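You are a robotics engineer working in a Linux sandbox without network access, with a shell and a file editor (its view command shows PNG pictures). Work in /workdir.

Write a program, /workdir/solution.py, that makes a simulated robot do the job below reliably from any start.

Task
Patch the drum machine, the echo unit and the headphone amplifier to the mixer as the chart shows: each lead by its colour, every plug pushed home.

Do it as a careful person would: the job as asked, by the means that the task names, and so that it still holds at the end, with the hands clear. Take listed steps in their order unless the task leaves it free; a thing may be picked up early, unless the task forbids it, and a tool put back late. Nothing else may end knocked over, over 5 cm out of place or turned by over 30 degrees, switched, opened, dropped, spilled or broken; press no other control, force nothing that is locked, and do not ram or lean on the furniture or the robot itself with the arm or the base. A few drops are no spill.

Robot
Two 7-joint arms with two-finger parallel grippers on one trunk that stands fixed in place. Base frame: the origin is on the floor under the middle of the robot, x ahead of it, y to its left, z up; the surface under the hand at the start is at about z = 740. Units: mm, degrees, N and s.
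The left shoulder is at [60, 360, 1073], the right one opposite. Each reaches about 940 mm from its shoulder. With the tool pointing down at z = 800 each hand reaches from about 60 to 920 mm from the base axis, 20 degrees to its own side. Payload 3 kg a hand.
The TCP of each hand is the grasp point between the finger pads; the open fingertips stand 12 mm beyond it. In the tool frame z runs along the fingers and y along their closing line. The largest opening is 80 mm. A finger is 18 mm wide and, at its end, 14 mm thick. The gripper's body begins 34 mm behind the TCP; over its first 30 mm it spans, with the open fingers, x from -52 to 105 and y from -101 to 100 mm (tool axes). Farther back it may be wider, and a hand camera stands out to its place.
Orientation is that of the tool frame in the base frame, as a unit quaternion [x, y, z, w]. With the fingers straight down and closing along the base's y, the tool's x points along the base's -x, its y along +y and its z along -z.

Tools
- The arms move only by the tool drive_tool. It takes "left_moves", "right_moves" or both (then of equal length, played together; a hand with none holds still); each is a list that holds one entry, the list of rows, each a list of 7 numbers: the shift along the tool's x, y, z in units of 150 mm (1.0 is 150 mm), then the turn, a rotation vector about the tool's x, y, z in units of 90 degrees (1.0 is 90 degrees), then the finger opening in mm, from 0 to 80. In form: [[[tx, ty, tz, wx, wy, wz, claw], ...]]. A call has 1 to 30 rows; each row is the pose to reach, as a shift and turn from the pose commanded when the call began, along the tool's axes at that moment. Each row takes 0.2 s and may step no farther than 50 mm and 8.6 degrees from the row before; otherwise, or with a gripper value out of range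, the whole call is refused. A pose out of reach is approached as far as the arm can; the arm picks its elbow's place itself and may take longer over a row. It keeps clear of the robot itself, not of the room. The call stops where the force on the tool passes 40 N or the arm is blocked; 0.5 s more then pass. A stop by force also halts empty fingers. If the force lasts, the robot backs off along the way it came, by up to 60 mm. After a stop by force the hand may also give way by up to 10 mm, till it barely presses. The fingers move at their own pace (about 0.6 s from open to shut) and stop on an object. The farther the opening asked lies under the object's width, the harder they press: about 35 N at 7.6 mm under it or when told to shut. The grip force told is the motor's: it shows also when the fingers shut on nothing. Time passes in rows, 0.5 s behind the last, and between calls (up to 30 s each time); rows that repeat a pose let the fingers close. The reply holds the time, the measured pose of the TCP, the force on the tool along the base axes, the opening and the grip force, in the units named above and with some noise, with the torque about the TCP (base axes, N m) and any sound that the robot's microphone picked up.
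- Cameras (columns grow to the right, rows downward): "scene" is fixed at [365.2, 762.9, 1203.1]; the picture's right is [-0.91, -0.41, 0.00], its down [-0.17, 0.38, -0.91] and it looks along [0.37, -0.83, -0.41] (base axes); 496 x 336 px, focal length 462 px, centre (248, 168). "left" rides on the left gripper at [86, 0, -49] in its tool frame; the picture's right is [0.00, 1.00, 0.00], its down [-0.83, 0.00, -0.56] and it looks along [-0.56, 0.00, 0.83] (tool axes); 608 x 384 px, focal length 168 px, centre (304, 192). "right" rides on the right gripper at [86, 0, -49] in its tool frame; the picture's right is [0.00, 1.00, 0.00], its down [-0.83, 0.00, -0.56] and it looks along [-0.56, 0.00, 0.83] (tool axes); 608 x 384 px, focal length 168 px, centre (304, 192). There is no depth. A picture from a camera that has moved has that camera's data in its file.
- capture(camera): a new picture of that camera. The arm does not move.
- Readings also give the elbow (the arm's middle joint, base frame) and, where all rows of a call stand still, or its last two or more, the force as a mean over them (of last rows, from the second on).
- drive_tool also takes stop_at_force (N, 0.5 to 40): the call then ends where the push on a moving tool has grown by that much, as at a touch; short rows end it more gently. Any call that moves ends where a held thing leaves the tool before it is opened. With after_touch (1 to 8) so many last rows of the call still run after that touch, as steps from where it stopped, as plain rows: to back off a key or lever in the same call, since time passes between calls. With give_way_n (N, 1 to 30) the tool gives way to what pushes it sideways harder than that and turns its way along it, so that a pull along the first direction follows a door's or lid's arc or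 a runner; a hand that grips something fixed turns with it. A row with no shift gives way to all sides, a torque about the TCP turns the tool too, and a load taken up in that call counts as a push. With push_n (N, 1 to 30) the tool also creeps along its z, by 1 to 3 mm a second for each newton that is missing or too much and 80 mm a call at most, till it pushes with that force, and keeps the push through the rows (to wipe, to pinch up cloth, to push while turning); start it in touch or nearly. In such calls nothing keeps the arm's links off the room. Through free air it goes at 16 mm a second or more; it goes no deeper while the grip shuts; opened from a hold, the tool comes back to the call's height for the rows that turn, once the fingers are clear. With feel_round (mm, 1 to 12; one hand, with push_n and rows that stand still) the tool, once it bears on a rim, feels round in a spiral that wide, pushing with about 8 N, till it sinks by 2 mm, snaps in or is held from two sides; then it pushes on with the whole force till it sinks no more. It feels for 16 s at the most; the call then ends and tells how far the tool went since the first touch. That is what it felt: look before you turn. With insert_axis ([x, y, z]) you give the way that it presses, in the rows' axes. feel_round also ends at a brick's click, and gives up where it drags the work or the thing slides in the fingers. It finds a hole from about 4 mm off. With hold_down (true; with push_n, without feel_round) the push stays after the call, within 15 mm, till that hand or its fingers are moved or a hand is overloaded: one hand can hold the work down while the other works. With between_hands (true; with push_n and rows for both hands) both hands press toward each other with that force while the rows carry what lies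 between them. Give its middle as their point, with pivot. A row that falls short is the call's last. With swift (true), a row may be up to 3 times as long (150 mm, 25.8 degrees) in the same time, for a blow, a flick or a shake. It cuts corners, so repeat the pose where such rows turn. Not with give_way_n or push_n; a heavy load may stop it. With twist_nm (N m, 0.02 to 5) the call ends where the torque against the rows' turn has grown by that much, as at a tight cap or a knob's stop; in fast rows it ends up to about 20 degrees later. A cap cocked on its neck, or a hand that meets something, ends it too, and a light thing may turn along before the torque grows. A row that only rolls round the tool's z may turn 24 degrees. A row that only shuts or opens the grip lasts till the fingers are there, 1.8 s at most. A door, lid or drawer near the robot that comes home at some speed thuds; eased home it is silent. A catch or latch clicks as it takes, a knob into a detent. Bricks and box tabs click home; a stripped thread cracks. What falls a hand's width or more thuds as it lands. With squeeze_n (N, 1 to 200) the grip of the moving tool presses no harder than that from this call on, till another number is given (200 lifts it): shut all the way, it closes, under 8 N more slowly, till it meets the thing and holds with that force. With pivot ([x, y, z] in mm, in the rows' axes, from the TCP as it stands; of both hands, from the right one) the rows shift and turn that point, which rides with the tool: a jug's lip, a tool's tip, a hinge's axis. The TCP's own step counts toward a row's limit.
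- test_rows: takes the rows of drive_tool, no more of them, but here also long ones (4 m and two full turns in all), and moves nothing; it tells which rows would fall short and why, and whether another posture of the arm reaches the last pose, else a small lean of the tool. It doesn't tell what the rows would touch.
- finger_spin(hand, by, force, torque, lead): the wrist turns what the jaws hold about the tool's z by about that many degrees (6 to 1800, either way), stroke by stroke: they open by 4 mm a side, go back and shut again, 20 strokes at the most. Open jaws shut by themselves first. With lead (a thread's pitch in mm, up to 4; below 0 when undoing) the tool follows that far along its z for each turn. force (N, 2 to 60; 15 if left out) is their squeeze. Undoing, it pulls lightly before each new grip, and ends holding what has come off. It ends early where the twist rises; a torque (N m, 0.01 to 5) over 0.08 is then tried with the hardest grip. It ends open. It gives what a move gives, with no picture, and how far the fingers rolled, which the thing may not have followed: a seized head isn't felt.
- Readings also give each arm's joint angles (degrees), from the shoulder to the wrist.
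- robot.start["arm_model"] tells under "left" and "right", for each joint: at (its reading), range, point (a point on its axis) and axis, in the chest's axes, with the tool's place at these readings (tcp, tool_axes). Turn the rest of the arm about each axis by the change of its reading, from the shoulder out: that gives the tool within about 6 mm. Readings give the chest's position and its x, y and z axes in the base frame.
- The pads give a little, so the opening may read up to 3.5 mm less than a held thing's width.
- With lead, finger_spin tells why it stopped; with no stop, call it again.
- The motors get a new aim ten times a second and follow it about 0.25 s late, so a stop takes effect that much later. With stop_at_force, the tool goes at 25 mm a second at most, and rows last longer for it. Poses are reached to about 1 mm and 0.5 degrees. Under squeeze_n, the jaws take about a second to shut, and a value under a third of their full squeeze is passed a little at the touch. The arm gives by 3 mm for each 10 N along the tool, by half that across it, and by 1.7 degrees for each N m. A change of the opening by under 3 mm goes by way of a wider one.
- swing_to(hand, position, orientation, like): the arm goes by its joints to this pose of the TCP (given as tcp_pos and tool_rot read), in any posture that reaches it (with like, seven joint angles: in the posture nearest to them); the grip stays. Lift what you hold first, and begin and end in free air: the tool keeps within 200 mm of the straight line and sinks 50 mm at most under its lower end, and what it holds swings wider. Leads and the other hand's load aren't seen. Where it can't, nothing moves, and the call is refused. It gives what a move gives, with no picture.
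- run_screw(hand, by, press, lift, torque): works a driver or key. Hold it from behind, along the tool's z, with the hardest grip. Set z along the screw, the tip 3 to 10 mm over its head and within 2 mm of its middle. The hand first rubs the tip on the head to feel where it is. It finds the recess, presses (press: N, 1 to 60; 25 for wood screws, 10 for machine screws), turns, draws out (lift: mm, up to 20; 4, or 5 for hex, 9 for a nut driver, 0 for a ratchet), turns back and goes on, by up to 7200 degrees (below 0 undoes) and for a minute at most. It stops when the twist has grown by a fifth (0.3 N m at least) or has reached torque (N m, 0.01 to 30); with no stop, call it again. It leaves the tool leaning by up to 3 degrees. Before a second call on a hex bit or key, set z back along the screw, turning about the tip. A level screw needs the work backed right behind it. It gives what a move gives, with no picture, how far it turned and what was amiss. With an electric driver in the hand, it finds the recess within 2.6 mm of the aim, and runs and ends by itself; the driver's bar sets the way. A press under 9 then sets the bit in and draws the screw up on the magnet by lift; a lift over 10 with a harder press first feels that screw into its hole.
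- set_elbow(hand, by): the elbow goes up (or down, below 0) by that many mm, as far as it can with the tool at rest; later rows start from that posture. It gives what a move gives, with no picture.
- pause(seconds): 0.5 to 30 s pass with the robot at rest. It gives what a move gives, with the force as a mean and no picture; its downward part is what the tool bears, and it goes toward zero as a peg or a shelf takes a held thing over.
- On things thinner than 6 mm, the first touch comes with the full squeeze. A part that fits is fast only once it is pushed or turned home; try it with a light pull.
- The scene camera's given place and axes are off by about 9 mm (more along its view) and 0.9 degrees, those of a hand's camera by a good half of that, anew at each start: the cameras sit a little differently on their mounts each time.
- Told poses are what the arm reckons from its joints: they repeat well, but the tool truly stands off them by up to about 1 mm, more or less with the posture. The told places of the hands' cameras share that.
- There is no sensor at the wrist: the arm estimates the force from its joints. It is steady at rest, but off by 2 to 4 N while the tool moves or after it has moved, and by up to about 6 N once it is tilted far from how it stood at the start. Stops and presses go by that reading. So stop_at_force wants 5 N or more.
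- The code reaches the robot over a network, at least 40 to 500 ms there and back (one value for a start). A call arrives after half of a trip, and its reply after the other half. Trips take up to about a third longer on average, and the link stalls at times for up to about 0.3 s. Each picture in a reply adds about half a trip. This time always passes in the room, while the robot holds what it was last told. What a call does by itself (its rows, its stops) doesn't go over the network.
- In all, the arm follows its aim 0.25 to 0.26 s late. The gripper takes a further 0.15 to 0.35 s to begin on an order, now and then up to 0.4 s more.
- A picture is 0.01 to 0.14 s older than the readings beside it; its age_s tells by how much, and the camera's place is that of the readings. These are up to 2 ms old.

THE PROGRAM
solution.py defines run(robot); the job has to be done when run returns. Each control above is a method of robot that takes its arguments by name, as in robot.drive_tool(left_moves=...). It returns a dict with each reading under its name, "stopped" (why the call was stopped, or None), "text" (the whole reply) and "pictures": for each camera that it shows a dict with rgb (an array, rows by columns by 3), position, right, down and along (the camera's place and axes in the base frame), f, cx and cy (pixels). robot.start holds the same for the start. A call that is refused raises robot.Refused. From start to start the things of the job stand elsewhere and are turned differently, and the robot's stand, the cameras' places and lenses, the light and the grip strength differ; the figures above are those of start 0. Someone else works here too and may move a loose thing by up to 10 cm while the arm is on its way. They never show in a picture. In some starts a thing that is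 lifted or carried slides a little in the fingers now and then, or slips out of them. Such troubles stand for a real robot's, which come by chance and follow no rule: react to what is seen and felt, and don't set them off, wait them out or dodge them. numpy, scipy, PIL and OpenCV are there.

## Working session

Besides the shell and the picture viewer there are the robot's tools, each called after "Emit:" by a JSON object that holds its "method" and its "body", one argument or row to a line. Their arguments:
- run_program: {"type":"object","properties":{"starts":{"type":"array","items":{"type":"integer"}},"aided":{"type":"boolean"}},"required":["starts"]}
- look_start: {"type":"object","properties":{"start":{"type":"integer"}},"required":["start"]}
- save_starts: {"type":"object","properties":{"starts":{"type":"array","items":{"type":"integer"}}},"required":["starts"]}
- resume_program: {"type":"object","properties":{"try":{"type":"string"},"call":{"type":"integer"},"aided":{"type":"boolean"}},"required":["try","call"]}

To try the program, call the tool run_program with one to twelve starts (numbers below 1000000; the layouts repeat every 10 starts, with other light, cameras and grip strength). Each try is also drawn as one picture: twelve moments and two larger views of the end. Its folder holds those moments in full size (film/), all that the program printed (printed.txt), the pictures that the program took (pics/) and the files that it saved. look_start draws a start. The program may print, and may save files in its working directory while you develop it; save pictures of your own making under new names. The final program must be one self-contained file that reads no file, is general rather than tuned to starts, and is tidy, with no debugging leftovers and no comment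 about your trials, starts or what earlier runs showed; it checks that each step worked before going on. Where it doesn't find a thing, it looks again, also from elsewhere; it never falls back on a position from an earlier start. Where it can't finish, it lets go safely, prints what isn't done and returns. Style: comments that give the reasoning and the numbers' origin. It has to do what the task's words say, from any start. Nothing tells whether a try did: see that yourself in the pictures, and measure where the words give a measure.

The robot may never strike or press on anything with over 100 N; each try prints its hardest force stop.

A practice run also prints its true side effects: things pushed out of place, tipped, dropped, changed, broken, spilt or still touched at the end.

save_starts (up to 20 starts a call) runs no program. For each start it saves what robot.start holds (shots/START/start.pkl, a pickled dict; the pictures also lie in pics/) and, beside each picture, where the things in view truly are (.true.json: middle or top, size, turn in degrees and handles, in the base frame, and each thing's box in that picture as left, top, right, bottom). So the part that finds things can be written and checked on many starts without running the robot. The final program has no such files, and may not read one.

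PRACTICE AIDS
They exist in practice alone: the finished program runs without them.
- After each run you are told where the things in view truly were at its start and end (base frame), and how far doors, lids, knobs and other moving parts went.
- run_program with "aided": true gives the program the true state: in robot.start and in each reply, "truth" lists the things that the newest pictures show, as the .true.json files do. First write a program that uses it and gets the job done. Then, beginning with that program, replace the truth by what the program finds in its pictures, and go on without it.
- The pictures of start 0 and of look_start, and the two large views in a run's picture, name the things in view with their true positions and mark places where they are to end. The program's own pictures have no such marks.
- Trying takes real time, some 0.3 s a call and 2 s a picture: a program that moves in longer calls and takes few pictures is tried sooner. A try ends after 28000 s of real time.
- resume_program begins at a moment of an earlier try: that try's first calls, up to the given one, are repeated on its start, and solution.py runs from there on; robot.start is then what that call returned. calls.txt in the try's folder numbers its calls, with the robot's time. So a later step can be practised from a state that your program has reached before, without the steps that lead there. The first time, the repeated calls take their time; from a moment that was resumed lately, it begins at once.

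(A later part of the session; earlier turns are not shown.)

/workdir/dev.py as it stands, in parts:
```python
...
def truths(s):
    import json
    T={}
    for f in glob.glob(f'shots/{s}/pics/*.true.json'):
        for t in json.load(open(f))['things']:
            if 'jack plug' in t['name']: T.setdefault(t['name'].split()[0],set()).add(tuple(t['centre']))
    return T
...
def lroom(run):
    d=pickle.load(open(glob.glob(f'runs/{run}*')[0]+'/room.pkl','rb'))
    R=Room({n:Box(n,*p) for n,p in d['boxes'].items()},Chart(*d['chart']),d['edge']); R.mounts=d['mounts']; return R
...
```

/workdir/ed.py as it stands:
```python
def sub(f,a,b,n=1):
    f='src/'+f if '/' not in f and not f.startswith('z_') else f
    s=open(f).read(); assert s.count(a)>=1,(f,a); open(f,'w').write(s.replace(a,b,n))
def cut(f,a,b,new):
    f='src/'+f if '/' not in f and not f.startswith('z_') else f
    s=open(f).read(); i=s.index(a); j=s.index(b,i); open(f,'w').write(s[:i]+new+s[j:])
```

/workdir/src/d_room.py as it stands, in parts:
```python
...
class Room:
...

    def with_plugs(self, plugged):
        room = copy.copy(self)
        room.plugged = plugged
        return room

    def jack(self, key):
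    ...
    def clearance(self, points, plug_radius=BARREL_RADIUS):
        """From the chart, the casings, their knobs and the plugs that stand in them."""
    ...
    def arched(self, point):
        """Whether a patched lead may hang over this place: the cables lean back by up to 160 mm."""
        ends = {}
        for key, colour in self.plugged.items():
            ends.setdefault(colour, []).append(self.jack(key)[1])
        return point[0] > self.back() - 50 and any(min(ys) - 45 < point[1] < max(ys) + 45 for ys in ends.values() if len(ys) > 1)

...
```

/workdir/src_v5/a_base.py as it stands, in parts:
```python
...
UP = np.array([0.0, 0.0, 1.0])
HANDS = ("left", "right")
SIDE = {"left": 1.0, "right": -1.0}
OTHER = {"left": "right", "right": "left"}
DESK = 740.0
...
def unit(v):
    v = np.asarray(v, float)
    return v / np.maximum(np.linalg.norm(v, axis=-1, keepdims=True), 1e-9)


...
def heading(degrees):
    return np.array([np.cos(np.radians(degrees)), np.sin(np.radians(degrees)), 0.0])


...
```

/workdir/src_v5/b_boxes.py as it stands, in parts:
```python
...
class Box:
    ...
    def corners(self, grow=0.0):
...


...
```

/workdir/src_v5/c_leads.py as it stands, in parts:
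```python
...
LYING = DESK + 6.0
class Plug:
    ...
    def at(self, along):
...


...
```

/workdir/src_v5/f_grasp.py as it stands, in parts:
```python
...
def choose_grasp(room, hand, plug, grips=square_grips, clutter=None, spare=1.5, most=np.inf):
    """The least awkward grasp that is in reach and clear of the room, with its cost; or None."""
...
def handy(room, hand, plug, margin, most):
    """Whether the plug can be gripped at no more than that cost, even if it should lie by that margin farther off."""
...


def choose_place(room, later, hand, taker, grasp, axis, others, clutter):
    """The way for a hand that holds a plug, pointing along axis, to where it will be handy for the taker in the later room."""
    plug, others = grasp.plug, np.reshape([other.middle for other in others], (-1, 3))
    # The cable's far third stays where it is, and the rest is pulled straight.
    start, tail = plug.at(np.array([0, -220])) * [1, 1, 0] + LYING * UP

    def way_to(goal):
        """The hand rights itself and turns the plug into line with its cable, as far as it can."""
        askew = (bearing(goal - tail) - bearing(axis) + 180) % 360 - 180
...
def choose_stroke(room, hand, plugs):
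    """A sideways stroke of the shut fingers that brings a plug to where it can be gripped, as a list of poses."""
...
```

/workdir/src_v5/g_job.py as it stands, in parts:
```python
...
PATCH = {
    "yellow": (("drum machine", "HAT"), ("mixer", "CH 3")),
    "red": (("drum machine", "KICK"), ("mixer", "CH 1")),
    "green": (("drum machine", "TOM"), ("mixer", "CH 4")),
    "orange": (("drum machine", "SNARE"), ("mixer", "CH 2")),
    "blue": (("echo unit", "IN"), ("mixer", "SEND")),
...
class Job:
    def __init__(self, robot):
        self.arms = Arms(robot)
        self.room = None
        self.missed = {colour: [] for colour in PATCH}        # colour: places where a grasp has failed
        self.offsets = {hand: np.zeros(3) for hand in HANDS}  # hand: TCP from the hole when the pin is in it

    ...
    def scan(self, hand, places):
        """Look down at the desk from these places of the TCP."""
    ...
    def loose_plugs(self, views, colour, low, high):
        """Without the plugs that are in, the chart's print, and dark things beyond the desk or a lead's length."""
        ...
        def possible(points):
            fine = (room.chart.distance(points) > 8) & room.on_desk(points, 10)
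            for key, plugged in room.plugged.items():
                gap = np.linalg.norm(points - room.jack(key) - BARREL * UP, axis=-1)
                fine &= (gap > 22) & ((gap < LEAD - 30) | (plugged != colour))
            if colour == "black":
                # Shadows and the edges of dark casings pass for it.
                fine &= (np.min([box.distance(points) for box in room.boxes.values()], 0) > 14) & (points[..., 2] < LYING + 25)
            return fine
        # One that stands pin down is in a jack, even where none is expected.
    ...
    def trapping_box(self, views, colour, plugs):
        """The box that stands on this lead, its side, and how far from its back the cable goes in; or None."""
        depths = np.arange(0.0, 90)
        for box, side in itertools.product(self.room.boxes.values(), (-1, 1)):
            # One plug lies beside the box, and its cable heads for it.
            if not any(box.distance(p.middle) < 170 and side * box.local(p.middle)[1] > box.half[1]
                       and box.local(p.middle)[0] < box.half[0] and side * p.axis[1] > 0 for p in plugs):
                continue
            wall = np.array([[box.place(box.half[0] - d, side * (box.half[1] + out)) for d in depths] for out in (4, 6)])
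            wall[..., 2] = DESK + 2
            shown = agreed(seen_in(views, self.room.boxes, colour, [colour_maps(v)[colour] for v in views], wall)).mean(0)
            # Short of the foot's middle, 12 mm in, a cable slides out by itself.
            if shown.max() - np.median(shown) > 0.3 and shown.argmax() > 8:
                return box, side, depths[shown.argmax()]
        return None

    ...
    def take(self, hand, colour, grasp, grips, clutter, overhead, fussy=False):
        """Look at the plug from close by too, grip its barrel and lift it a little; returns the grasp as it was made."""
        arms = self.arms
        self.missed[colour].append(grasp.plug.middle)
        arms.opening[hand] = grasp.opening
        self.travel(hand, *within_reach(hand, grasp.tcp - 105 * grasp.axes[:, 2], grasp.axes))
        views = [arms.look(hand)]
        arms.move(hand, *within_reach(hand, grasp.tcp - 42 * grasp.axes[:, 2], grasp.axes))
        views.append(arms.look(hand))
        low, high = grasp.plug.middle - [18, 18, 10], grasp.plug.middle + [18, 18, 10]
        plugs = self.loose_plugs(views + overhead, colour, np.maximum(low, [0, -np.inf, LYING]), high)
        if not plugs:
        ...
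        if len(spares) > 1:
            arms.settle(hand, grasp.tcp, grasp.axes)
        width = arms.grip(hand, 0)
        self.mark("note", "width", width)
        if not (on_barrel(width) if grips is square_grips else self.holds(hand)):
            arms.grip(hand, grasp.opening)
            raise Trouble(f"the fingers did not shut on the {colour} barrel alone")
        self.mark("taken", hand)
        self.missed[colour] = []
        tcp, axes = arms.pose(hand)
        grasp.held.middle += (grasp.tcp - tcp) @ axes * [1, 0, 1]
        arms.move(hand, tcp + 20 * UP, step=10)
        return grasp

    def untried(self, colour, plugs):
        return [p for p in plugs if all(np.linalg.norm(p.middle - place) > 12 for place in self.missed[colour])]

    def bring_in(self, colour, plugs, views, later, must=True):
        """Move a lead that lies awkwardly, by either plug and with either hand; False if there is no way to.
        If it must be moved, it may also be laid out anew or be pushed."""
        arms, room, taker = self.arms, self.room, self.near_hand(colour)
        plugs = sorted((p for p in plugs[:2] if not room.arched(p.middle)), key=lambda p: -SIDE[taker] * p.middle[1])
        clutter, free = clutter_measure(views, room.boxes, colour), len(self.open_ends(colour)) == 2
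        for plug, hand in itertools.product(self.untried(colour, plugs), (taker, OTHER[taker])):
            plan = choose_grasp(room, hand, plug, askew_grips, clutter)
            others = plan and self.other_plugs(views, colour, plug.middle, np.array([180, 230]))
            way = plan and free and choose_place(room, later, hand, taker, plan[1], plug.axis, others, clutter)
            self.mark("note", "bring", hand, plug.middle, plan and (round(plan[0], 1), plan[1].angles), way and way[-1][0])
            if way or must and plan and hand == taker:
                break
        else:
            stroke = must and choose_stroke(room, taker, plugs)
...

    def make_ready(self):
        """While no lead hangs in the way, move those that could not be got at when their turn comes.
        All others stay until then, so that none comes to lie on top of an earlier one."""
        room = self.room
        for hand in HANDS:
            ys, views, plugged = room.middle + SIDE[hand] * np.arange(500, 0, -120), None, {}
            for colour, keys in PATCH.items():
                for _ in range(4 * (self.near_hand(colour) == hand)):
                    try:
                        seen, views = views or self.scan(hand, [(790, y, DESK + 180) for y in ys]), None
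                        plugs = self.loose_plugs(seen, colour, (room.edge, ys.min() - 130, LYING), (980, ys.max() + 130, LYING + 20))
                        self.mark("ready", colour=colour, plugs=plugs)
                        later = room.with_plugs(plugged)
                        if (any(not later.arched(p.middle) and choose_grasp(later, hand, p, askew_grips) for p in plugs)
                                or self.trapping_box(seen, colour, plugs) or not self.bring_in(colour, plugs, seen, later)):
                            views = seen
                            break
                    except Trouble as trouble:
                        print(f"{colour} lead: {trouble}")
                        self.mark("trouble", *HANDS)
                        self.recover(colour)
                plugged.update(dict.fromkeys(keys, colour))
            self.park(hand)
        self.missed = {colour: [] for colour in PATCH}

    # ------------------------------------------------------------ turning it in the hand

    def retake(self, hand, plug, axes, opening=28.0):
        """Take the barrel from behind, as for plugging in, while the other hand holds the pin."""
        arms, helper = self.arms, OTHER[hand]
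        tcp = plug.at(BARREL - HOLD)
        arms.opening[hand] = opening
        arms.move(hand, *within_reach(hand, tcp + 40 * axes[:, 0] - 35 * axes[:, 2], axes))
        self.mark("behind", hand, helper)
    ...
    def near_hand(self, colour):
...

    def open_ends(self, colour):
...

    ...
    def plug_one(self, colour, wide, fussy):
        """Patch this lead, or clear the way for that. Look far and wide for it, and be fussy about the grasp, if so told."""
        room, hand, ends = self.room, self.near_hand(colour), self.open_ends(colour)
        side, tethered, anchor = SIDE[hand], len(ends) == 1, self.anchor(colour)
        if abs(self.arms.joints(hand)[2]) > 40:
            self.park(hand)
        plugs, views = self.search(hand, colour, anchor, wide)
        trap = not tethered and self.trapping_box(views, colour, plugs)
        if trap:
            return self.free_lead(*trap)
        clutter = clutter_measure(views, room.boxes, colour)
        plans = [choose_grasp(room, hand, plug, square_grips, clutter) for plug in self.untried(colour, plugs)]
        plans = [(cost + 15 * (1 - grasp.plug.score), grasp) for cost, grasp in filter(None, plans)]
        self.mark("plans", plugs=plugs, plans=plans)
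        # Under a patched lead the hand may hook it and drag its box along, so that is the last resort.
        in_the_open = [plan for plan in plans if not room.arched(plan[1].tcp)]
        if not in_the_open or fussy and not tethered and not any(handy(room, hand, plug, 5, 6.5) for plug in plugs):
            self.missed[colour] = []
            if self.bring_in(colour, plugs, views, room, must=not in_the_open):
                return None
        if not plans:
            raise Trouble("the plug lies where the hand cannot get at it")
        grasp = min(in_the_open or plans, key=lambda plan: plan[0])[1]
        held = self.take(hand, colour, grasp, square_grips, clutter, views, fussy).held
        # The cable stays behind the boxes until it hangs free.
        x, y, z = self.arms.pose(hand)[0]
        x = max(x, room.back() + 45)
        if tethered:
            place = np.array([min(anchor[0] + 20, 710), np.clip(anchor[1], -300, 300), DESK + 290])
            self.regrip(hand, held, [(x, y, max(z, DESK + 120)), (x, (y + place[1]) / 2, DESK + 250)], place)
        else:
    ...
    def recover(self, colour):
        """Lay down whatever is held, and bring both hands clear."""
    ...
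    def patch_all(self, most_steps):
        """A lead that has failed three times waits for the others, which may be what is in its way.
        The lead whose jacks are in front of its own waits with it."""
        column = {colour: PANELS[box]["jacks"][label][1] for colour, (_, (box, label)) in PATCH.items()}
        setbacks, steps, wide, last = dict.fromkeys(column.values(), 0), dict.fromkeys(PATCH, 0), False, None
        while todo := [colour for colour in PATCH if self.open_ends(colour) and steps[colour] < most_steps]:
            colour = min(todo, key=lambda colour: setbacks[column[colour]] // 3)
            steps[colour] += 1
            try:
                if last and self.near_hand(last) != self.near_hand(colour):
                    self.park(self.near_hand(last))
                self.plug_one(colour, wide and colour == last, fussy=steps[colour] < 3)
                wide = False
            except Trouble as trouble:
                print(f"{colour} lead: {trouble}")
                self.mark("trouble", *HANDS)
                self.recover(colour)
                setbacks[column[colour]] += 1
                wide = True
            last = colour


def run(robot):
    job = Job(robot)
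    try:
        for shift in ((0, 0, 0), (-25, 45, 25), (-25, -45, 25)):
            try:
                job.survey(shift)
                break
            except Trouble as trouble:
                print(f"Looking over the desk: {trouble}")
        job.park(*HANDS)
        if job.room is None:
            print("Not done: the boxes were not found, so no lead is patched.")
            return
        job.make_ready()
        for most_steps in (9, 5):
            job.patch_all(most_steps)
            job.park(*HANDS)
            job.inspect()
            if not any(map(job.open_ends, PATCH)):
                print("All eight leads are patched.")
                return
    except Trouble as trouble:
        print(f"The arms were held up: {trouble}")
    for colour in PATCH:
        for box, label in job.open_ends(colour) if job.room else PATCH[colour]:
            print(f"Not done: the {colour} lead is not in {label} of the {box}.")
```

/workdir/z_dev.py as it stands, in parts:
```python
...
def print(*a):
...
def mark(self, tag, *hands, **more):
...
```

```bash
cd /workdir && python - <<'E'
from ed import sub,cut
f='src/g_job.py'
s=open(f).read()
a=s.index('    def make_ready(self):'); b=s.index('    # ------------------------------------------------------------ turning it in the hand')
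s=s[:a]+'''    def make_ready(self, first):
        """Before a lead is patched, move those that lie awkwardly and would then be harder to get at.
        This is put off for as long as may be, so that they do not come to lie on top of earlier ones."""
        room, hand, views = self.room, self.near_hand(first), None
        ys = room.middle + SIDE[hand] * np.arange(500, 0, -120)
        soon = later = room.with_lead(first, PATCH[first])
        for colour in PATCH:
            if colour == first or self.near_hand(colour) != hand or len(self.open_ends(colour)) < 2:
                continue
            for _ in range(4 * (colour not in self.ready)):
                try:
                    seen, views = views or self.scan(hand, [(790, y, DESK + 180) for y in ys]), None
                    plugs = self.loose_plugs(seen, colour, (room.edge, ys.min() - 130, LYING), (980, ys.max() + 130, LYING + 20))
                    self.mark("ready", colour=colour, plugs=plugs)
                    if any(handy(later, hand, plug, 5, 6.5) for plug in plugs):
                        self.ready.add(colour)
                    if (colour in self.ready or fetch_cost(soon, hand, plugs) < fetch_cost(room, hand, plugs) + 1
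                            or self.trapping_box(seen, colour, plugs) or not self.bring_in(colour, plugs, seen, later)):
                        views = seen
                        break
                except Trouble as trouble:
                    print(f"{colour} lead: {trouble}")
                    self.mark("trouble", *HANDS)
                    self.recover(colour)
            later = later.with_lead(colour, PATCH[colour])

'''+s[b:]
open(f,'w').write(s)
sub(f,'''        self.missed = {colour: [] for colour in PATCH}        # colour: places where a grasp has failed
''','''        self.missed = {colour: [] for colour in PATCH}        # colour: kinds of grip and places where they failed
        self.ready = set()                                    # leads that were seen to lie handily for their turn
''')
sub(f,"self.missed[colour].append(grasp.plug.middle)","self.missed[colour].append((grips, grasp.plug.middle))")
sub(f,'''    def untried(self, colour, plugs):
        return [p for p in plugs if all(np.linalg.norm(p.middle - place) > 12 for place in self.missed[colour])]
''','''    def untried(self, colour, plugs, grips):
        return [plug for plug in plugs if not any(
            kind is grips and np.linalg.norm(plug.middle - place) < 12 for kind, place in self.missed[colour])]
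''')
sub(f,"self.untried(colour, plugs), (taker","self.untried(colour, plugs, askew_grips), (taker")
sub(f,'''        plans = [choose_grasp(room, hand, plug, square_grips, clutter) for plug in self.untried(colour, plugs)]
''','''        plans = [choose_grasp(room, hand, plug, square_grips, clutter) for plug in self.untried(colour, plugs, square_grips)]
''')
sub(f,'''            self.missed[colour] = []
            if self.bring_in(colour, plugs, views, room, must=not in_the_open):
                return None
        if not plans:
''','''            if self.bring_in(colour, plugs, views, room, must=not in_the_open):
                return None
        if not plans:
            self.missed[colour] = []
''')
sub(f,'''                self.plug_one(colour, wide and colour == last, fussy''','''                if steps[colour] == 1:
                    self.make_ready(colour)
                self.plug_one(colour, wide and colour == last, fussy''')
sub(f,'''        job.make_ready()
''','')
sub(f,'''        trap = not tethered and self.trapping_box(views, colour, plugs)
''','''        trap = not tethered and self.trapping_box(views, colour, plugs)
''')
sub('src/d_room.py','''    def with_plugs(self, plugged):
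        room = copy.copy(self)
        room.plugged = plugged
        return room
''','''    def with_lead(self, colour, keys):
        """The room as it will be with one more lead patched."""
        room = copy.copy(self)
        room.plugged = {**self.plugged, **dict.fromkeys(keys, colour)}
        return room
''')
sub('src/f_grasp.py','''def choose_place(''','''def fetch_cost(room, hand, plugs):
    """The cost of the best grasp by which a lead can be moved."""
    plans = [choose_grasp(room, hand, plug, askew_grips) for plug in plugs if not room.arched(plug.middle)]
    return min((plan[0] for plan in plans if plan), default=np.inf)


def choose_place(''')
E
grep -n "with_plugs" src/*.py z_dev.py
awk '/== orange/{f=1} /== blue/{c++} f&&c<3' runs/033_start32/log.txt | cut -c1-250 | head -60; awk '/== pink/{f=1} /== purple/&&f{exit} f' runs/033_start36/log.txt | cut -c1-250
```

```text
== orange SNARE wide=False t=671 c=327 v=68
  plugs [772.1 360.7 746. ] b94 z0.00 s0.93; [785.9  59.5 768.4] b-82 z-0.19 s0.75; plans 1.0 [772.1 360.7 753.5] [ 0. -0.  0. 94.]; 4.3 [785.9  59.6 771.4] [  0.  -0.   0. -74.]; t=685 c=335
  note spares (1.5,) [772.6 360.9 746. ] 0.9343659097580281 (np.float64(0.018595041322314047), array([772.6, 360.9, 753.5]), 22.0)
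  note run up 0.0
  note width 10.8
  plugs [ 724.1   57.4 1081.4] b-108 z-1.00 s0.82; plans t=771 c=372
  [v077_r_caught t=782 c=378 w=1.8 F=[-3.5, 1.1, 1.2] M=[-0.04, -0.39, -0.41] q3=23.4]
  aim left ('drum machine', 'SNARE') [651.4 168.8 786.4]
  push [0.2 0.7 3.9] [-0.2, -1.3, -2.9] stop  t=806 c=392
  push [ 0.3  0.7 -0. ] [-0.7, -0.8, -2.6] stop SNAP t=809 c=393
  note shift -4
  swing right [-13.8  19.7  -0.5  97.9   0.4  62.5 -14.8] None
  aim left ('mixer', 'CH 2') [651.  169.1 786.4]
  push [0.5 0.4 4.9] [-0.8, 0.4, -0.9] stop  t=858 c=421
  push [0.4 0.3 3.6] [-2.0, 0.3, 0.7] stop  t=860 c=422
  push [1.1 0.1 8.8] [-1.1, 2.9, 3.4] stop  t=868 c=426
  aim left ('mixer', 'CH 2') [651.  169.1 786.4]
  push [ 0.   1.2 19.4] [-0.2, 1.3, -0.4] stop  t=892 c=444
  push [ 1.8 -0.8  7.8] [-0.8, 0.5, -3.8] stop  t=898 c=445
  aim left ('mixer', 'CH 2') [651.  169.1 786.4]
  push [ 5.9 -0.3 19.3] [-1.2, 1.2, 0.4] stop  t=922 c=462
  push [ 1.1 -0.3  7. ] [0.1, -0.2, -7.9] stop SNAP t=927 c=463
  push [ 0.9 -0.4  6. ] [-1.5, 1.1, -3.8] stop  t=930 c=464
== blue IN wide=False t=940 c=468 v=94
  plugs [ 746.5 -405.1  746. ] b-90 z0.00 s0.94; [742.5 -70.2 746. ] b91 z0.00 s0.92; plans 6.0 [ 747.1 -405.1  755.2] [ -0.   4.   0. -90.]; t=952 c=476
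  note spares (4.7, 1.5) [ 746.1 -405.9  746. ] 0.9319991175404866 (np.float64(4.454404656050785), array([ 746.1, -405.9,  756.7]), 22.0)
  note run up 0.0 [ 24.2 -68.3   0. ]
blue lead: the fingers met something beside the blue plug
  [v101_l_trouble t=972 c=483 w=20.0 F=[-1.0, -0.4, 0.4] M=[0.17, -0.24, 0.07] q3=-5.2]
  [v102_r_trouble t=972 c=483 w=22.3 F=[0.3, 0.1, 0.9] M=[0.07, 0.17, 0.05] q3=-11.5]
== blue IN wide=True t=984 c=490 v=102
  plugs [ 746.4 -404.8  746. ] b-90 z0.00 s0.94; [742.7 -70.7 746. ] b91 z0.00 s0.92; plans t=1024 c=514
  note bring right [ 746.4 -404.8  746. ] (np.float64(3.0), array([-82.,  10.,   0.])) [ 734.5 -429.3  774.9]
  note spares (1.5,) [ 746.2 -405.6  746. ] 0.9419750396352639 (np.float64(2.9795033535409847), array([ 746.2, -406.1,  754.9]), 26.8)
  note run up 0.0 [ 23.9 -68.5   0. ]
  note width 10.6
  note place [ 734.2 -430.1  774.9] [ 4.  -0.2  0.  87.3]
== pink LEFT wide=False t=932 c=529 v=102
  plugs [ 853. -422.  746.] b-84 z0.00 s0.95; plans 0.9 [ 852.9 -421.5  754.9] [-10.  -1.   0. -84.]; t=943 c=537
  note spares (1.5,) [ 853.1 -422.5  746. ] 0.9634015893859247 (np.float64(0.1637396694214876), array([ 853.1, -422. ,  754.9]), 22.0)
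  note run up 0.0 [-55.1 -82.7   0. ]
  note width 11.0
  plugs [ 729.3  -63.9 1083.2] b24 z-1.00 s0.97; plans t=1016 c=575
pink lead: the second hand missed the pin
  plugs [ 710.   -53.7 1098.4] b55 z-1.00 s0.97; plans t=1040 c=589
  [v113_l_caught t=1048 c=595 w=2.0 F=[0.7, 1.9, -0.9] M=[0.09, 0.15, -0.06] q3=26.2]
  aim right ('headphone amp', 'LEFT') [ 697.6 -400.   785.4]
  push [-0.2 -0.8  5.6] [-0.6, -1.3, 1.6] stop  t=1069 c=609
  push [-0.3 -0.8  0.7] [-2.1, -1.7, 3.6] stop SNAP t=1077 c=610
  push [-0.3 -0.8  0.7] [-1.3, -2.2, 3.5] stop  t=1078 c=611
  note shift -1
  swing left [-13.7  19.6  -0.6  98.2   0.1  62.3 -14.3] None
  aim right ('mixer', 'LEFT') [ 697.7 -400.   785.4]
  push [-0.4 -0.3  7. ] [-2.1, -2.2, 3.8] stop  t=1115 c=635
  push [-1.5 -0.2  3.4] [-1.2, 1.2, 1.3] stop  t=1124 c=636
  push [-1.3  0.   1.3] [-2.4, -1.4, 2.3] stop SNAP t=1126 c=637
```

```bash
cd /workdir && cat > t54.py <<'E'
exec(open('dev.py').read())
for s in range(10):
    T=truths(s); R=lroom(f'017_start1{s}')
    out=[]
    for c in "red orange yellow green blue purple pink black".split():
        p=sorted(T.get(c,[]),key=lambda p:-abs(p[1]+100))
        p=sorted(p,key=lambda p:p[1]*(-1 if c in('red','orange','yellow','green') else 1))
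        out.append(f"{c[:3]} {(p[0][0]+p[-1][0])/2:.0f}{(p[0][0]-p[-1][0])/2:+4.0f} y{(p[0][1]+p[-1][1])/2-R.middle:+4.0f}" if len(p)>1 else f"{c[:3]} {p}")
    print(s,*out,sep='|')
    print('      backs',[round(b.corners()[:,0].max()) for b in R.boxes.values()],list(R.boxes)[:4] if s==0 else '',[round(b.yaw) for b in R.boxes.values()],round(R.middle), [round(b.middle[1]-R.middle) for b in R.boxes.values()])
E
python t54.py; sed -n 1,40p src/b_boxes.py
```

```text
0|red 716 -47 y+227|ora 800  +3 y+283|yel 870 +58 y+203|gre 866  +6 y+240|blu 766 +17 y-234|pur []|pin []|bla []
      backs [727, 732, 733, 735] ['mixer', 'drum machine', 'echo unit', 'headphone amp'] [-4, -4, -4, -5] -113 [135, 248, -176, -286]
1|red 708 -34 y+208|ora 751 -30 y+298|yel 791 -32 y+289|gre 870  +8 y+268|blu 757  +8 y-248|pur [(810.0, -174.0, 746.0)]|pin []|bla []
      backs [708, 718, 716, 724]  [0, 1, 2, 5] -117 [14, 238, -173, -273]
2|red 742 -10 y+231|ora 783 -12 y+250|yel 826  -2 y+280|gre 868 +10 y+262|blu [(746.0, -407.0, 746.0)]|pur [(783.0, -138.0, 746.0)]|pin []|bla []
      backs [717, 732, 723, 721]  [-3, -8, -3, -2] -55 [-3, 238, -190, -285]
3|red 728 -24 y+288|ora 788  -8 y+243|yel 825  -3 y+260|gre 890 +19 y+263|blu 754  -8 y-245|pur []|pin []|bla []
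      backs [726, 722, 724, 733]  [1, 1, -1, -2] -15 [7, -176, 237, -277]
4|red 758  -2 y+244|ora 796  +0 y+250|yel 836  +6 y+232|gre 902 +30 y+204|blu 763  -1 y-237|pur []|pin []|bla []
      backs [702, 720, 738, 715]  [0, -5, -3, 0] -11 [-175, 8, 246, -289]
5|red 748  -8 y+264|ora 782  -3 y+214|yel 828  -6 y+271|gre 877 +36 y+193|blu 742 -16 y-223|pur []|pin []|bla []
      backs [716, 730, 713, 723]  [-2, -2, -3, -2] -151 [243, 3, -282, -186]
6|red 766  -0 y+279|ora 782 +10 y+199|yel 812  -4 y+300|gre 874  +0 y+261|blu 773  +4 y-221|pur []|pin []|bla []
      backs [736, 724, 704, 725]  [-8, 1, 3, -8] -111 [245, 5, -177, -284]
7|red 738 -14 y+222|ora 803  +8 y+238|yel 846  +2 y+240|gre 794 -24 y+309|blu 728  -8 y-250|pur []|pin []|bla []
      backs [708, 718, 707, 708]  [0, 4, 4, 0] -168 [15, 243, -283, -173]
8|red 730 -12 y+257|ora 808  -4 y+220|yel 808 -23 y+302|gre 855  +0 y+212|blu 746 -18 y-231|pur []|pin []|bla []
      backs [715, 708, 707, 743]  [-6, 0, -2, 1] -110 [243, 9, -287, -172]
9|red 734  -0 y+290|ora 774 +20 y+208|yel 824 +12 y+250|gre 884  -3 y+188|blu 746  -4 y-230|pur []|pin []|bla []
      backs [705, 711, 718, 723]  [2, 2, 3, -3] -153 [245, 135, -183, -284]


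# ---------------------------------------------------------------- the four boxes

# Panels as measured in rectified pictures, from the panel's middle: u toward the back, v to the left.
# tint is the panel's colour as a share of the colour of its jacks' collars.
BOX_DEPTH = 136.0
PANELS = {
    "drum machine": dict(width=166.0, height=45.0, tint=(1.10, 1.10, 0.95), jacks={
        "KICK": (45.0, -16.3), "HAT": (45.0, -58.3), "SNARE": (2.0, -16.3), "TOM": (2.0, -58.3)}),
    "mixer": dict(width=238.0, height=50.5, tint=(0.50, 0.53, 0.58), jacks={
        "CH 1": (45.0, 96.8), "CH 3": (45.0, 51.8), "SEND": (45.0, -43.5), "LEFT": (45.0, -91.5),
        "CH 2": (2.0, 96.8), "CH 4": (2.0, 51.8), "RETURN": (2.0, -43.5), "RIGHT": (2.0, -91.5)}),
    "echo unit": dict(width=78.0, height=45.0, tint=(0.22, 0.66, 0.63), jacks={
        "IN": (45.0, 0.0), "OUT": (2.0, 0.0)}),
    "headphone amp": dict(width=86.0, height=45.0, tint=(0.22, 0.22, 0.23), jacks={
        "LEFT": (45.0, 0.0), "RIGHT": (2.0, 0.0)}),
}
ROW_GAP = 43.0


class Box:
    def __init__(self, name, middle, yaw):
        self.name, self.middle, self.yaw = name, np.array(middle, float), yaw
        self.panel = PANELS[name]
        self.half = np.array([BOX_DEPTH, self.panel["width"]]) / 2

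    def place(self, u, v, w=0.0):
        """A point of the panel's frame in the room."""
        return self.middle + turn(UP, self.yaw) @ [u, v, w]

    def local(self, points):
        return (np.asarray(points, float) - self.middle) @ turn(UP, self.yaw)

    def jack(self, label):
        return self.place(*self.panel["jacks"][label])

    def distance(self, points):
        """From the casing; below 0 inside it."""
        q = self.local(points)
```

```bash
cd /workdir && python - <<'E'
from ed import sub,cut
f='src/g_job.py'
sub(f,'''        depths = np.arange(0.0, 90)
        for box, side''','''        if colour == "black":
            return None  # the shadow along a casing would pass for it
        depths = np.arange(0.0, 90)
        for box, side''')
E
cat > t55.py <<'E'
# offline: which leads get fetched when, on real and on random layouts
exec(open('dev.py').read())
import sys
rng=np.random.default_rng(int(sys.argv[1]))
noclutter=lambda *a,**k:0
for n in range(int(sys.argv[2])):
    s=rng.integers(10); R=lroom(f'017_start1{s}')
    P={}
    for i,c in enumerate("red orange yellow green blue purple pink black".split()):
        while True:
            a=np.array([750+40*(i%4)+rng.uniform(-22,22)+(rng.uniform(0,25) if c=='black' else 0), R.middle+(80 if i<4 else -385)+rng.uniform(-60,60)*(1 if i<4 else .9)+(0 if i<4 else -0),746])
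            ang=90+np.clip(rng.standard_t(2)*3.5,-21,21); b=a+333*heading(ang)
            if min(R.clearance(np.array([a,b,a-27*heading(ang),b+27*heading(ang)])))>8: break
        P[c]=[Plug(a,heading(ang+180+rng.normal()*4)),Plug(b,heading(ang+rng.normal()*6))]
    log=[]
    def fetch(c,later,must):
        taker='left' if PATCH[c][0][0]=='drum machine' else 'right'
        plugs=sorted((p for p in P[c] if not R.arched(p.middle)),key=lambda p:-SIDE[taker]*p.middle[1])
        for p,hand in itertools.product(plugs,(taker,OTHER[taker])):
            plan=choose_grasp(R,hand,p,askew_grips)
            others=[q for d in P if d!=c and d not in R.plugged.values() for q in P[d]]
            way=plan and choose_place(R,later,hand,taker,plan[1],p.axis,others,noclutter)
            if way:
                goal=way[-1][0]*[1,1,0]+LYING*UP; tail=p.at(-220); o=[q for q in P[c] if q is not p][0]
                ax=unit(goal-tail); 
                if np.linalg.norm(goal-o.middle)>336: o=Plug(goal-336*unit(goal-o.middle),-unit(goal-o.middle))
                P[c]=[Plug(goal,ax),o]; log.append(f"fetch {c} {hand[0]} {p.middle[:2].round()} c{plan[0]:.1f}->{goal[:2].round()}"); return True
        st=must and choose_stroke(R,taker,plugs)
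        log.append(f"** {c} {'RAKE' if st else 'NOFETCH'} must={must} {[p.middle[:2].round().tolist() for p in P[c]]} mid {R.middle:.0f} chart {R.chart.foot[:2].round()}"); return False
    for c,keys in PATCH.items():
        hand='left' if keys[0][0]=='drum machine' else 'right'
        soon=later=R.with_lead(c,keys)
        for d in PATCH:
            if d==c or d in R.plugged.values() or (PATCH[d][0][0]=='drum machine')!=(hand=='left'): continue
            for _ in range(4):
                if any(handy(later,hand,p,5,6.5) for p in P[d]) or fetch_cost(soon,hand,P[d])<fetch_cost(R,hand,P[d])+1: break
                log.append(f'(before {c})')
                if not fetch(d,later,True): break
            later=later.with_lead(d,PATCH[d])
        for k in range(4):
            plans=[pl for pl in (choose_grasp(R,hand,p) for p in P[c]) if pl and not R.arched(pl[1].tcp)]
            if not plans or k<2 and not any(handy(R,hand,p,5,6.5) for p in P[c]):
                if fetch(c,R,not plans): continue
            break
        if not plans: log.append(f'!!!! {c} no plan')
        R=soon
    print(n,s,*log,sep=' | ',flush=True)
E
./build.sh dev; (python t55.py 1 40 > sim1.txt 2>&1 &) ; sleep 60; cat sim1.txt
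```

```text
1885 solution.py
0 | 4 | fetch black r [ 898. -395.] c2.3->[ 861. -394.]
1 | 5 | fetch green l [862. 219.] c0.4->[825. 220.]
2 | 5
3 | 6 | fetch green l [884. 286.] c1.4->[859. 335.]
4 | 1 | fetch black r [ 897. -490.] c2.3->[ 860. -490.]
5 | 7 | (before yellow) | fetch green r [852. -37.] c1.4->[ 802. -169.] | fetch yellow r [850. -57.] c1.4->[ 808. -192.] | fetch yellow r [ 808. -192.] c0.7->[ 766. -326.] | fetch yellow r [ 766. -326.] c0.8->[ 760. -465.] | fetch yellow r [ 843. -140.] c0.8->[804.  -7.] | !!!! yellow no plan | (before red) | fetch green l [908. 150.] c4.8->[858. 269.]
```

Emit:
{"method": "run_program", "body": {
  "starts": [55,54,50,33,37,39]
}}

```text
start 55: the program ran to its end; ended at 1637 s after 918 calls; force stops 0; side effects: none; picture: runs/034_start55/film.png
truly, at the start (base frame, mm): red patch lead middle [747.0, 114.0, 743.0]; red jack plug middle [740.0, 283.0, 746.0], turned -179.0 degrees; red jack plug middle [755.0, -55.0, 746.0], turned -179.0 degrees; orange patch lead middle [782.0, 63.0, 743.0]; orange jack plug middle [779.0, 232.0, 746.0], turned -180.0 degrees; orange jack plug middle [786.0, -106.0, 746.0], turned 2.0 degrees; yellow patch lead middle [828.0, 120.0, 743.0]; yellow jack plug middle [822.0, 289.0, 746.0], turned -178.0 degrees; yellow jack plug middle [835.0, -49.0, 746.0], turned 3.0 degrees; green patch lead middle [877.0, 42.0, 743.0]; green jack plug middle [913.0, 207.0, 746.0], turned 171.0 degrees; green jack plug middle [841.0, -123.0, 746.0], turned 167.0 degrees; blue patch lead middle [743.0, -373.0, 743.0]; blue jack plug middle [726.0, -542.0, 746.0], turned -27.0 degrees; purple patch lead middle [823.0, -275.0, 745.0]; purple jack plug middle [891.0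, -121.0, 746.0], turned 158.0 degrees
truly, at the end (base frame, mm): red patch lead middle [712.0, 20.0, 882.0]; red jack plug middle [688.0, 75.0, 796.0], turned -93.0 degrees; red jack plug middle [706.0, -53.0, 801.0], turned 134.0 degrees; orange patch lead middle [671.0, 29.0, 880.0]; orange jack plug middle [645.0, 77.0, 796.0], turned -91.0 degrees; orange jack plug middle [663.0, -51.0, 801.0], turned 141.0 degrees; yellow patch lead middle [728.0, -12.0, 861.0]; yellow jack plug middle [687.0, 33.0, 796.0], turned -93.0 degrees; yellow jack plug middle [704.0, -98.0, 801.0], turned 140.0 degrees; green patch lead middle [652.0, -41.0, 816.0]; green jack plug middle [644.0, 35.0, 796.0], turned -92.0 degrees; green jack plug middle [661.0, -96.0, 801.0], turned 130.0 degrees; blue patch lead middle [726.0, -273.0, 875.0]; blue jack plug middle [700.0, -193.0, 801.0], turned 44.0 degrees; blue jack plug middle [698.0, -338.0, 796.0], turned -90.0 degrees; purple patch lead middle [682.0, -277.0, 873.0]
All eight leads are patched.

start 54: the program ran to its end; ended at 2399 s after 1444 calls; force stops 0; side effects: none; picture: runs/034_start54/film.png
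truly, at the start (base frame, mm): red patch lead middle [758.0, 233.0, 743.0]; red jack plug middle [756.0, 402.0, 746.0], turned 179.0 degrees; red jack plug middle [761.0, 64.0, 746.0], turned 179.0 degrees; orange patch lead middle [796.0, 238.0, 743.0]; orange jack plug middle [797.0, 407.0, 746.0], turned 179.0 degrees; orange jack plug middle [796.0, 69.0, 746.0], turned 1.0 degrees; yellow patch lead middle [837.0, 221.0, 743.0]; yellow jack plug middle [842.0, 390.0, 746.0], turned 178.0 degrees; yellow jack plug middle [831.0, 52.0, 746.0], turned -1.0 degrees; green patch lead middle [901.0, 193.0, 743.0]; green jack plug middle [931.0, 360.0, 746.0], turned 173.0 degrees; green jack plug middle [872.0, 27.0, 746.0], turned 170.0 degrees; blue patch lead middle [758.0, -248.0, 744.0]; blue jack plug middle [764.0, -80.0, 746.0], turned 167.0 degrees; blue jack plug middle [762.0, -417.0, 746.0], turned -72.0 degrees; purple patch lead middle [790.0, -187.0, 743.0]
truly, at the end (base frame, mm): red patch lead middle [725.0, 167.0, 877.0]; red jack plug middle [710.0, 217.0, 796.0], turned -95.0 degrees; red jack plug middle [696.0, 89.0, 801.0], turned 139.0 degrees; orange patch lead middle [664.0, 160.0, 885.0]; orange jack plug middle [667.0, 219.0, 796.0], turned -93.0 degrees; orange jack plug middle [653.0, 93.0, 801.0], turned 133.0 degrees; yellow patch lead middle [727.0, 125.0, 870.0]; yellow jack plug middle [708.0, 175.0, 796.0], turned -94.0 degrees; yellow jack plug middle [692.0, 45.0, 801.0], turned 140.0 degrees; green patch lead middle [672.0, 113.0, 884.0]; green jack plug middle [665.0, 177.0, 796.0], turned -93.0 degrees; green jack plug middle [649.0, 48.0, 801.0], turned 130.0 degrees; blue patch lead middle [720.0, -133.0, 853.0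]; blue jack plug middle [684.0, -50.0, 801.0], turned 37.0 degrees; blue jack plug middle [679.0, -187.0, 796.0], turned -89.0 degrees; purple patch lead middle [653.0, -126.0, 882.0]
Not done: the black lead is not in RIGHT of the mixer.

start 50: the program ran to its end; ended at 1802 s after 901 calls; force stops 0; side effects: none; picture: runs/034_start50/film.png
truly, at the start (base frame, mm): red patch lead middle [716.0, 115.0, 743.0]; red jack plug middle [669.0, 277.0, 747.0], turned 109.0 degrees; red jack plug middle [763.0, -48.0, 746.0], turned -1.0 degrees; orange patch lead middle [800.0, 170.0, 743.0]; orange jack plug middle [803.0, 339.0, 746.0], turned 178.0 degrees; orange jack plug middle [797.0, 1.0, 746.0], turned 0.0 degrees; yellow patch lead middle [871.0, 90.0, 745.0]; yellow jack plug middle [928.0, 249.0, 746.0], turned 165.0 degrees; yellow jack plug middle [811.0, -69.0, 746.0], turned -19.0 degrees; green patch lead middle [870.0, 127.0, 743.0]; green jack plug middle [871.0, 293.0, 746.0], turned -21.0 degrees; green jack plug middle [860.0, -39.0, 746.0], turned -47.0 degrees; blue patch lead middle [767.0, -347.0, 744.0]; blue jack plug middle [749.0, -179.0, 746.0], turned -178.0 degrees; blue jack plug middle [783.0, -515.0, 746.0], turned -6.0 degrees; purple patch lead middle [766.0, -368.0, 743.0]
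truly, at the end (base frame, mm): red patch lead middle [721.0, 68.0, 875.0]; red jack plug middle [703.0, 117.0, 796.0], turned -93.0 degrees; red jack plug middle [693.0, -10.0, 801.0], turned 136.0 degrees; orange patch lead middle [668.0, 61.0, 884.0]; orange jack plug middle [660.0, 119.0, 796.0], turned -93.0 degrees; orange jack plug middle [651.0, -8.0, 804.0], turned 129.0 degrees; yellow patch lead middle [725.0, 25.0, 872.0]; yellow jack plug middle [701.0, 75.0, 796.0], turned -140.0 degrees; yellow jack plug middle [690.0, -55.0, 801.0], turned -177.0 degrees; green patch lead middle [651.0, 9.0, 820.0]; green jack plug middle [658.0, 77.0, 796.0], turned -93.0 degrees; green jack plug middle [647.0, -52.0, 801.0], turned 143.0 degrees; blue patch lead middle [727.0, -225.0, 872.0]; blue jack plug middle [685.0, -149.0, 801.0], turned 42.0 degrees; blue jack plug middle [707.0, -291.0, 796.0], turned -92.0 degrees; purple patch lead middle [661.0, -217.0, 882.0]
All eight leads are patched.

start 33: the program ran to its end; ended at 1567 s after 844 calls; force stops 0; side effects: none; picture: runs/034_start33/film.png
truly, at the start (base frame, mm): red patch lead middle [729.0, 273.0, 743.0]; red jack plug middle [704.0, 440.0, 746.0], turned 8.0 degrees; red jack plug middle [753.0, 106.0, 746.0], turned 179.0 degrees; orange patch lead middle [787.0, 228.0, 743.0]; orange jack plug middle [780.0, 397.0, 746.0], turned -178.0 degrees; orange jack plug middle [795.0, 59.0, 746.0], turned 4.0 degrees; yellow patch lead middle [825.0, 245.0, 743.0]; yellow jack plug middle [822.0, 414.0, 746.0], turned -180.0 degrees; yellow jack plug middle [828.0, 76.0, 746.0], turned 2.0 degrees; green patch lead middle [890.0, 248.0, 743.0]; green jack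 plug middle [909.0, 416.0, 746.0], turned 177.0 degrees; green jack plug middle [871.0, 80.0, 746.0], turned 173.0 degrees; blue patch lead middle [753.0, -259.0, 743.0]; blue jack plug middle [761.0, -91.0, 746.0], turned -3.0 degrees; blue jack plug middle [746.0, -428.0, 746.0], turned -24.0 degrees; purple patch lead middle [778.0, -185.0, 743.0]
truly, at the end (base frame, mm): red patch lead middle [704.0, 164.0, 884.0]; red jack plug middle [696.0, 210.0, 796.0], turned -93.0 degrees; red jack plug middle [698.0, 90.0, 801.0], turned 143.0 degrees; orange patch lead middle [665.0, 163.0, 881.0]; orange jack plug middle [653.0, 209.0, 796.0], turned -90.0 degrees; orange jack plug middle [655.0, 89.0, 801.0], turned 136.0 degrees; yellow patch lead middle [717.0, 114.0, 882.0]; yellow jack plug middle [697.0, 168.0, 796.0], turned -91.0 degrees; yellow jack plug middle [699.0, 45.0, 801.0], turned 135.0 degrees; green patch lead middle [648.0, 96.0, 825.0]; green jack plug middle [654.0, 167.0, 796.0], turned -90.0 degrees; green jack plug middle [656.0, 44.0, 801.0], turned 138.0 degrees; blue patch lead middle [731.0, -132.0, 870.0]; blue jack plug middle [701.0, -50.0, 801.0], turned 40.0 degrees; blue jack plug middle [697.0, -190.0, 796.0], turned -88.0 degrees; purple patch lead middle [678.0, -135.0, 874.0]
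All eight leads are patched.

start 37: the program ran to its end; ended at 1512 s after 866 calls; force stops 0; side effects: none; picture: runs/034_start37/film.png
truly, at the start (base frame, mm): red jack plug middle [725.0, 222.0, 746.0], turned -177.0 degrees; red jack plug middle [752.0, -115.0, 746.0], turned -177.0 degrees; orange patch lead middle [791.0, 71.0, 744.0]; orange jack plug middle [811.0, 237.0, 746.0], turned -126.0 degrees; orange jack plug middle [795.0, -97.0, 746.0], turned -3.0 degrees; yellow patch lead middle [846.0, 72.0, 743.0]; yellow jack plug middle [848.0, 240.0, 746.0], turned 179.0 degrees; yellow jack plug middle [845.0, -98.0, 746.0], turned 1.0 degrees; green patch lead middle [791.0, 141.0, 743.0]; green jack plug middle [770.0, 308.0, 746.0], turned -54.0 degrees; green jack plug middle [817.0, -25.0, 746.0], turned -148.0 degrees; blue patch lead middle [728.0, -418.0, 743.0]; blue jack plug middle [720.0, -587.0, 746.0], turned -24.0 degrees; purple patch lead middle [787.0, -401.0, 743.0]; purple jack plug middle [801.0, -233.0, 746.0], turned 12.0 degrees; purple jack plug middle [773.0, -569.0, 746.0], turned -3.0 degrees
truly, at the end (base frame, mm): red patch lead middle [700.0, 15.0, 884.0]; red jack plug middle [691.0, 62.0, 796.0], turned -88.0 degrees; red jack plug middle [685.0, -55.0, 801.0], turned 135.0 degrees; orange patch lead middle [665.0, -9.0, 840.0]; orange jack plug middle [648.0, 59.0, 796.0], turned -132.0 degrees; orange jack plug middle [642.0, -55.0, 801.0], turned -167.0 degrees; yellow patch lead middle [705.0, -25.0, 881.0]; yellow jack plug middle [693.0, 20.0, 796.0], turned -90.0 degrees; yellow jack plug middle [685.0, -100.0, 801.0], turned 139.0 degrees; green patch lead middle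 [643.0, -58.0, 817.0]; green jack plug middle [650.0, 17.0, 796.0], turned -87.0 degrees; green jack plug middle [642.0, -100.0, 801.0], turned 136.0 degrees; blue patch lead middle [720.0, -278.0, 864.0]; blue jack plug middle [685.0, -195.0, 801.0], turned 36.0 degrees; blue jack plug middle [685.0, -340.0, 796.0], turned -89.0 degrees; purple patch lead middle [661.0, -269.0, 881.0]
All eight leads are patched.

start 39: the program ran to its end; ended at 1960 s after 996 calls; force stops 0; side effects: none; picture: runs/034_start39/film.png
truly, at the start (base frame, mm): red patch lead middle [733.0, 137.0, 743.0]; red jack plug middle [733.0, 306.0, 746.0], turned 178.0 degrees; red jack plug middle [734.0, -32.0, 746.0], turned 179.0 degrees; orange patch lead middle [774.0, 55.0, 743.0]; orange jack plug middle [794.0, 222.0, 746.0], turned 172.0 degrees; orange jack plug middle [753.0, -113.0, 746.0], turned -6.0 degrees; yellow patch lead middle [825.0, 96.0, 743.0]; yellow jack plug middle [837.0, 265.0, 746.0], turned 175.0 degrees; yellow jack plug middle [812.0, -72.0, 746.0], turned -3.0 degrees; green patch lead middle [884.0, 35.0, 743.0]; green jack plug middle [881.0, 204.0, 746.0], turned -176.0 degrees; green jack plug middle [887.0, -134.0, 746.0], turned -179.0 degrees; blue patch lead middle [746.0, -383.0, 743.0]; blue jack plug middle [750.0, -214.0, 746.0], turned -2.0 degrees; blue jack plug middle [741.0, -552.0, 746.0], turned -23.0 degrees; purple patch lead middle [788.0, -436.0, 743.0]
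truly, at the end (base frame, mm): red patch lead middle [700.0, 14.0, 885.0]; red jack plug middle [685.0, 81.0, 796.0], turned 138.0 degrees; red jack plug middle [688.0, -51.0, 801.0], turned -115.0 degrees; orange patch lead middle [656.0, 29.0, 881.0]; orange jack plug middle [642.0, 78.0, 796.0], turned -87.0 degrees; orange jack plug middle [645.0, -51.0, 801.0], turned 135.0 degrees; yellow patch lead middle [710.0, -14.0, 875.0]; yellow jack plug middle [688.0, 39.0, 796.0], turned -87.0 degrees; yellow jack plug middle [687.0, -96.0, 801.0], turned 131.0 degrees; green patch lead middle [665.0, -31.0, 884.0]; green jack plug middle [645.0, 36.0, 796.0], turned -87.0 degrees; green jack plug middle [644.0, -96.0, 801.0], turned 143.0 degrees; blue patch lead middle [727.0, -271.0, 861.0]; blue jack plug middle [687.0, -191.0, 801.0], turned 37.0 degrees; blue jack plug middle [693.0, -334.0, 796.0], turned -87.0 degrees; purple patch lead middle [681.0, -276.0, 861.0]
All eight leads are patched.
```

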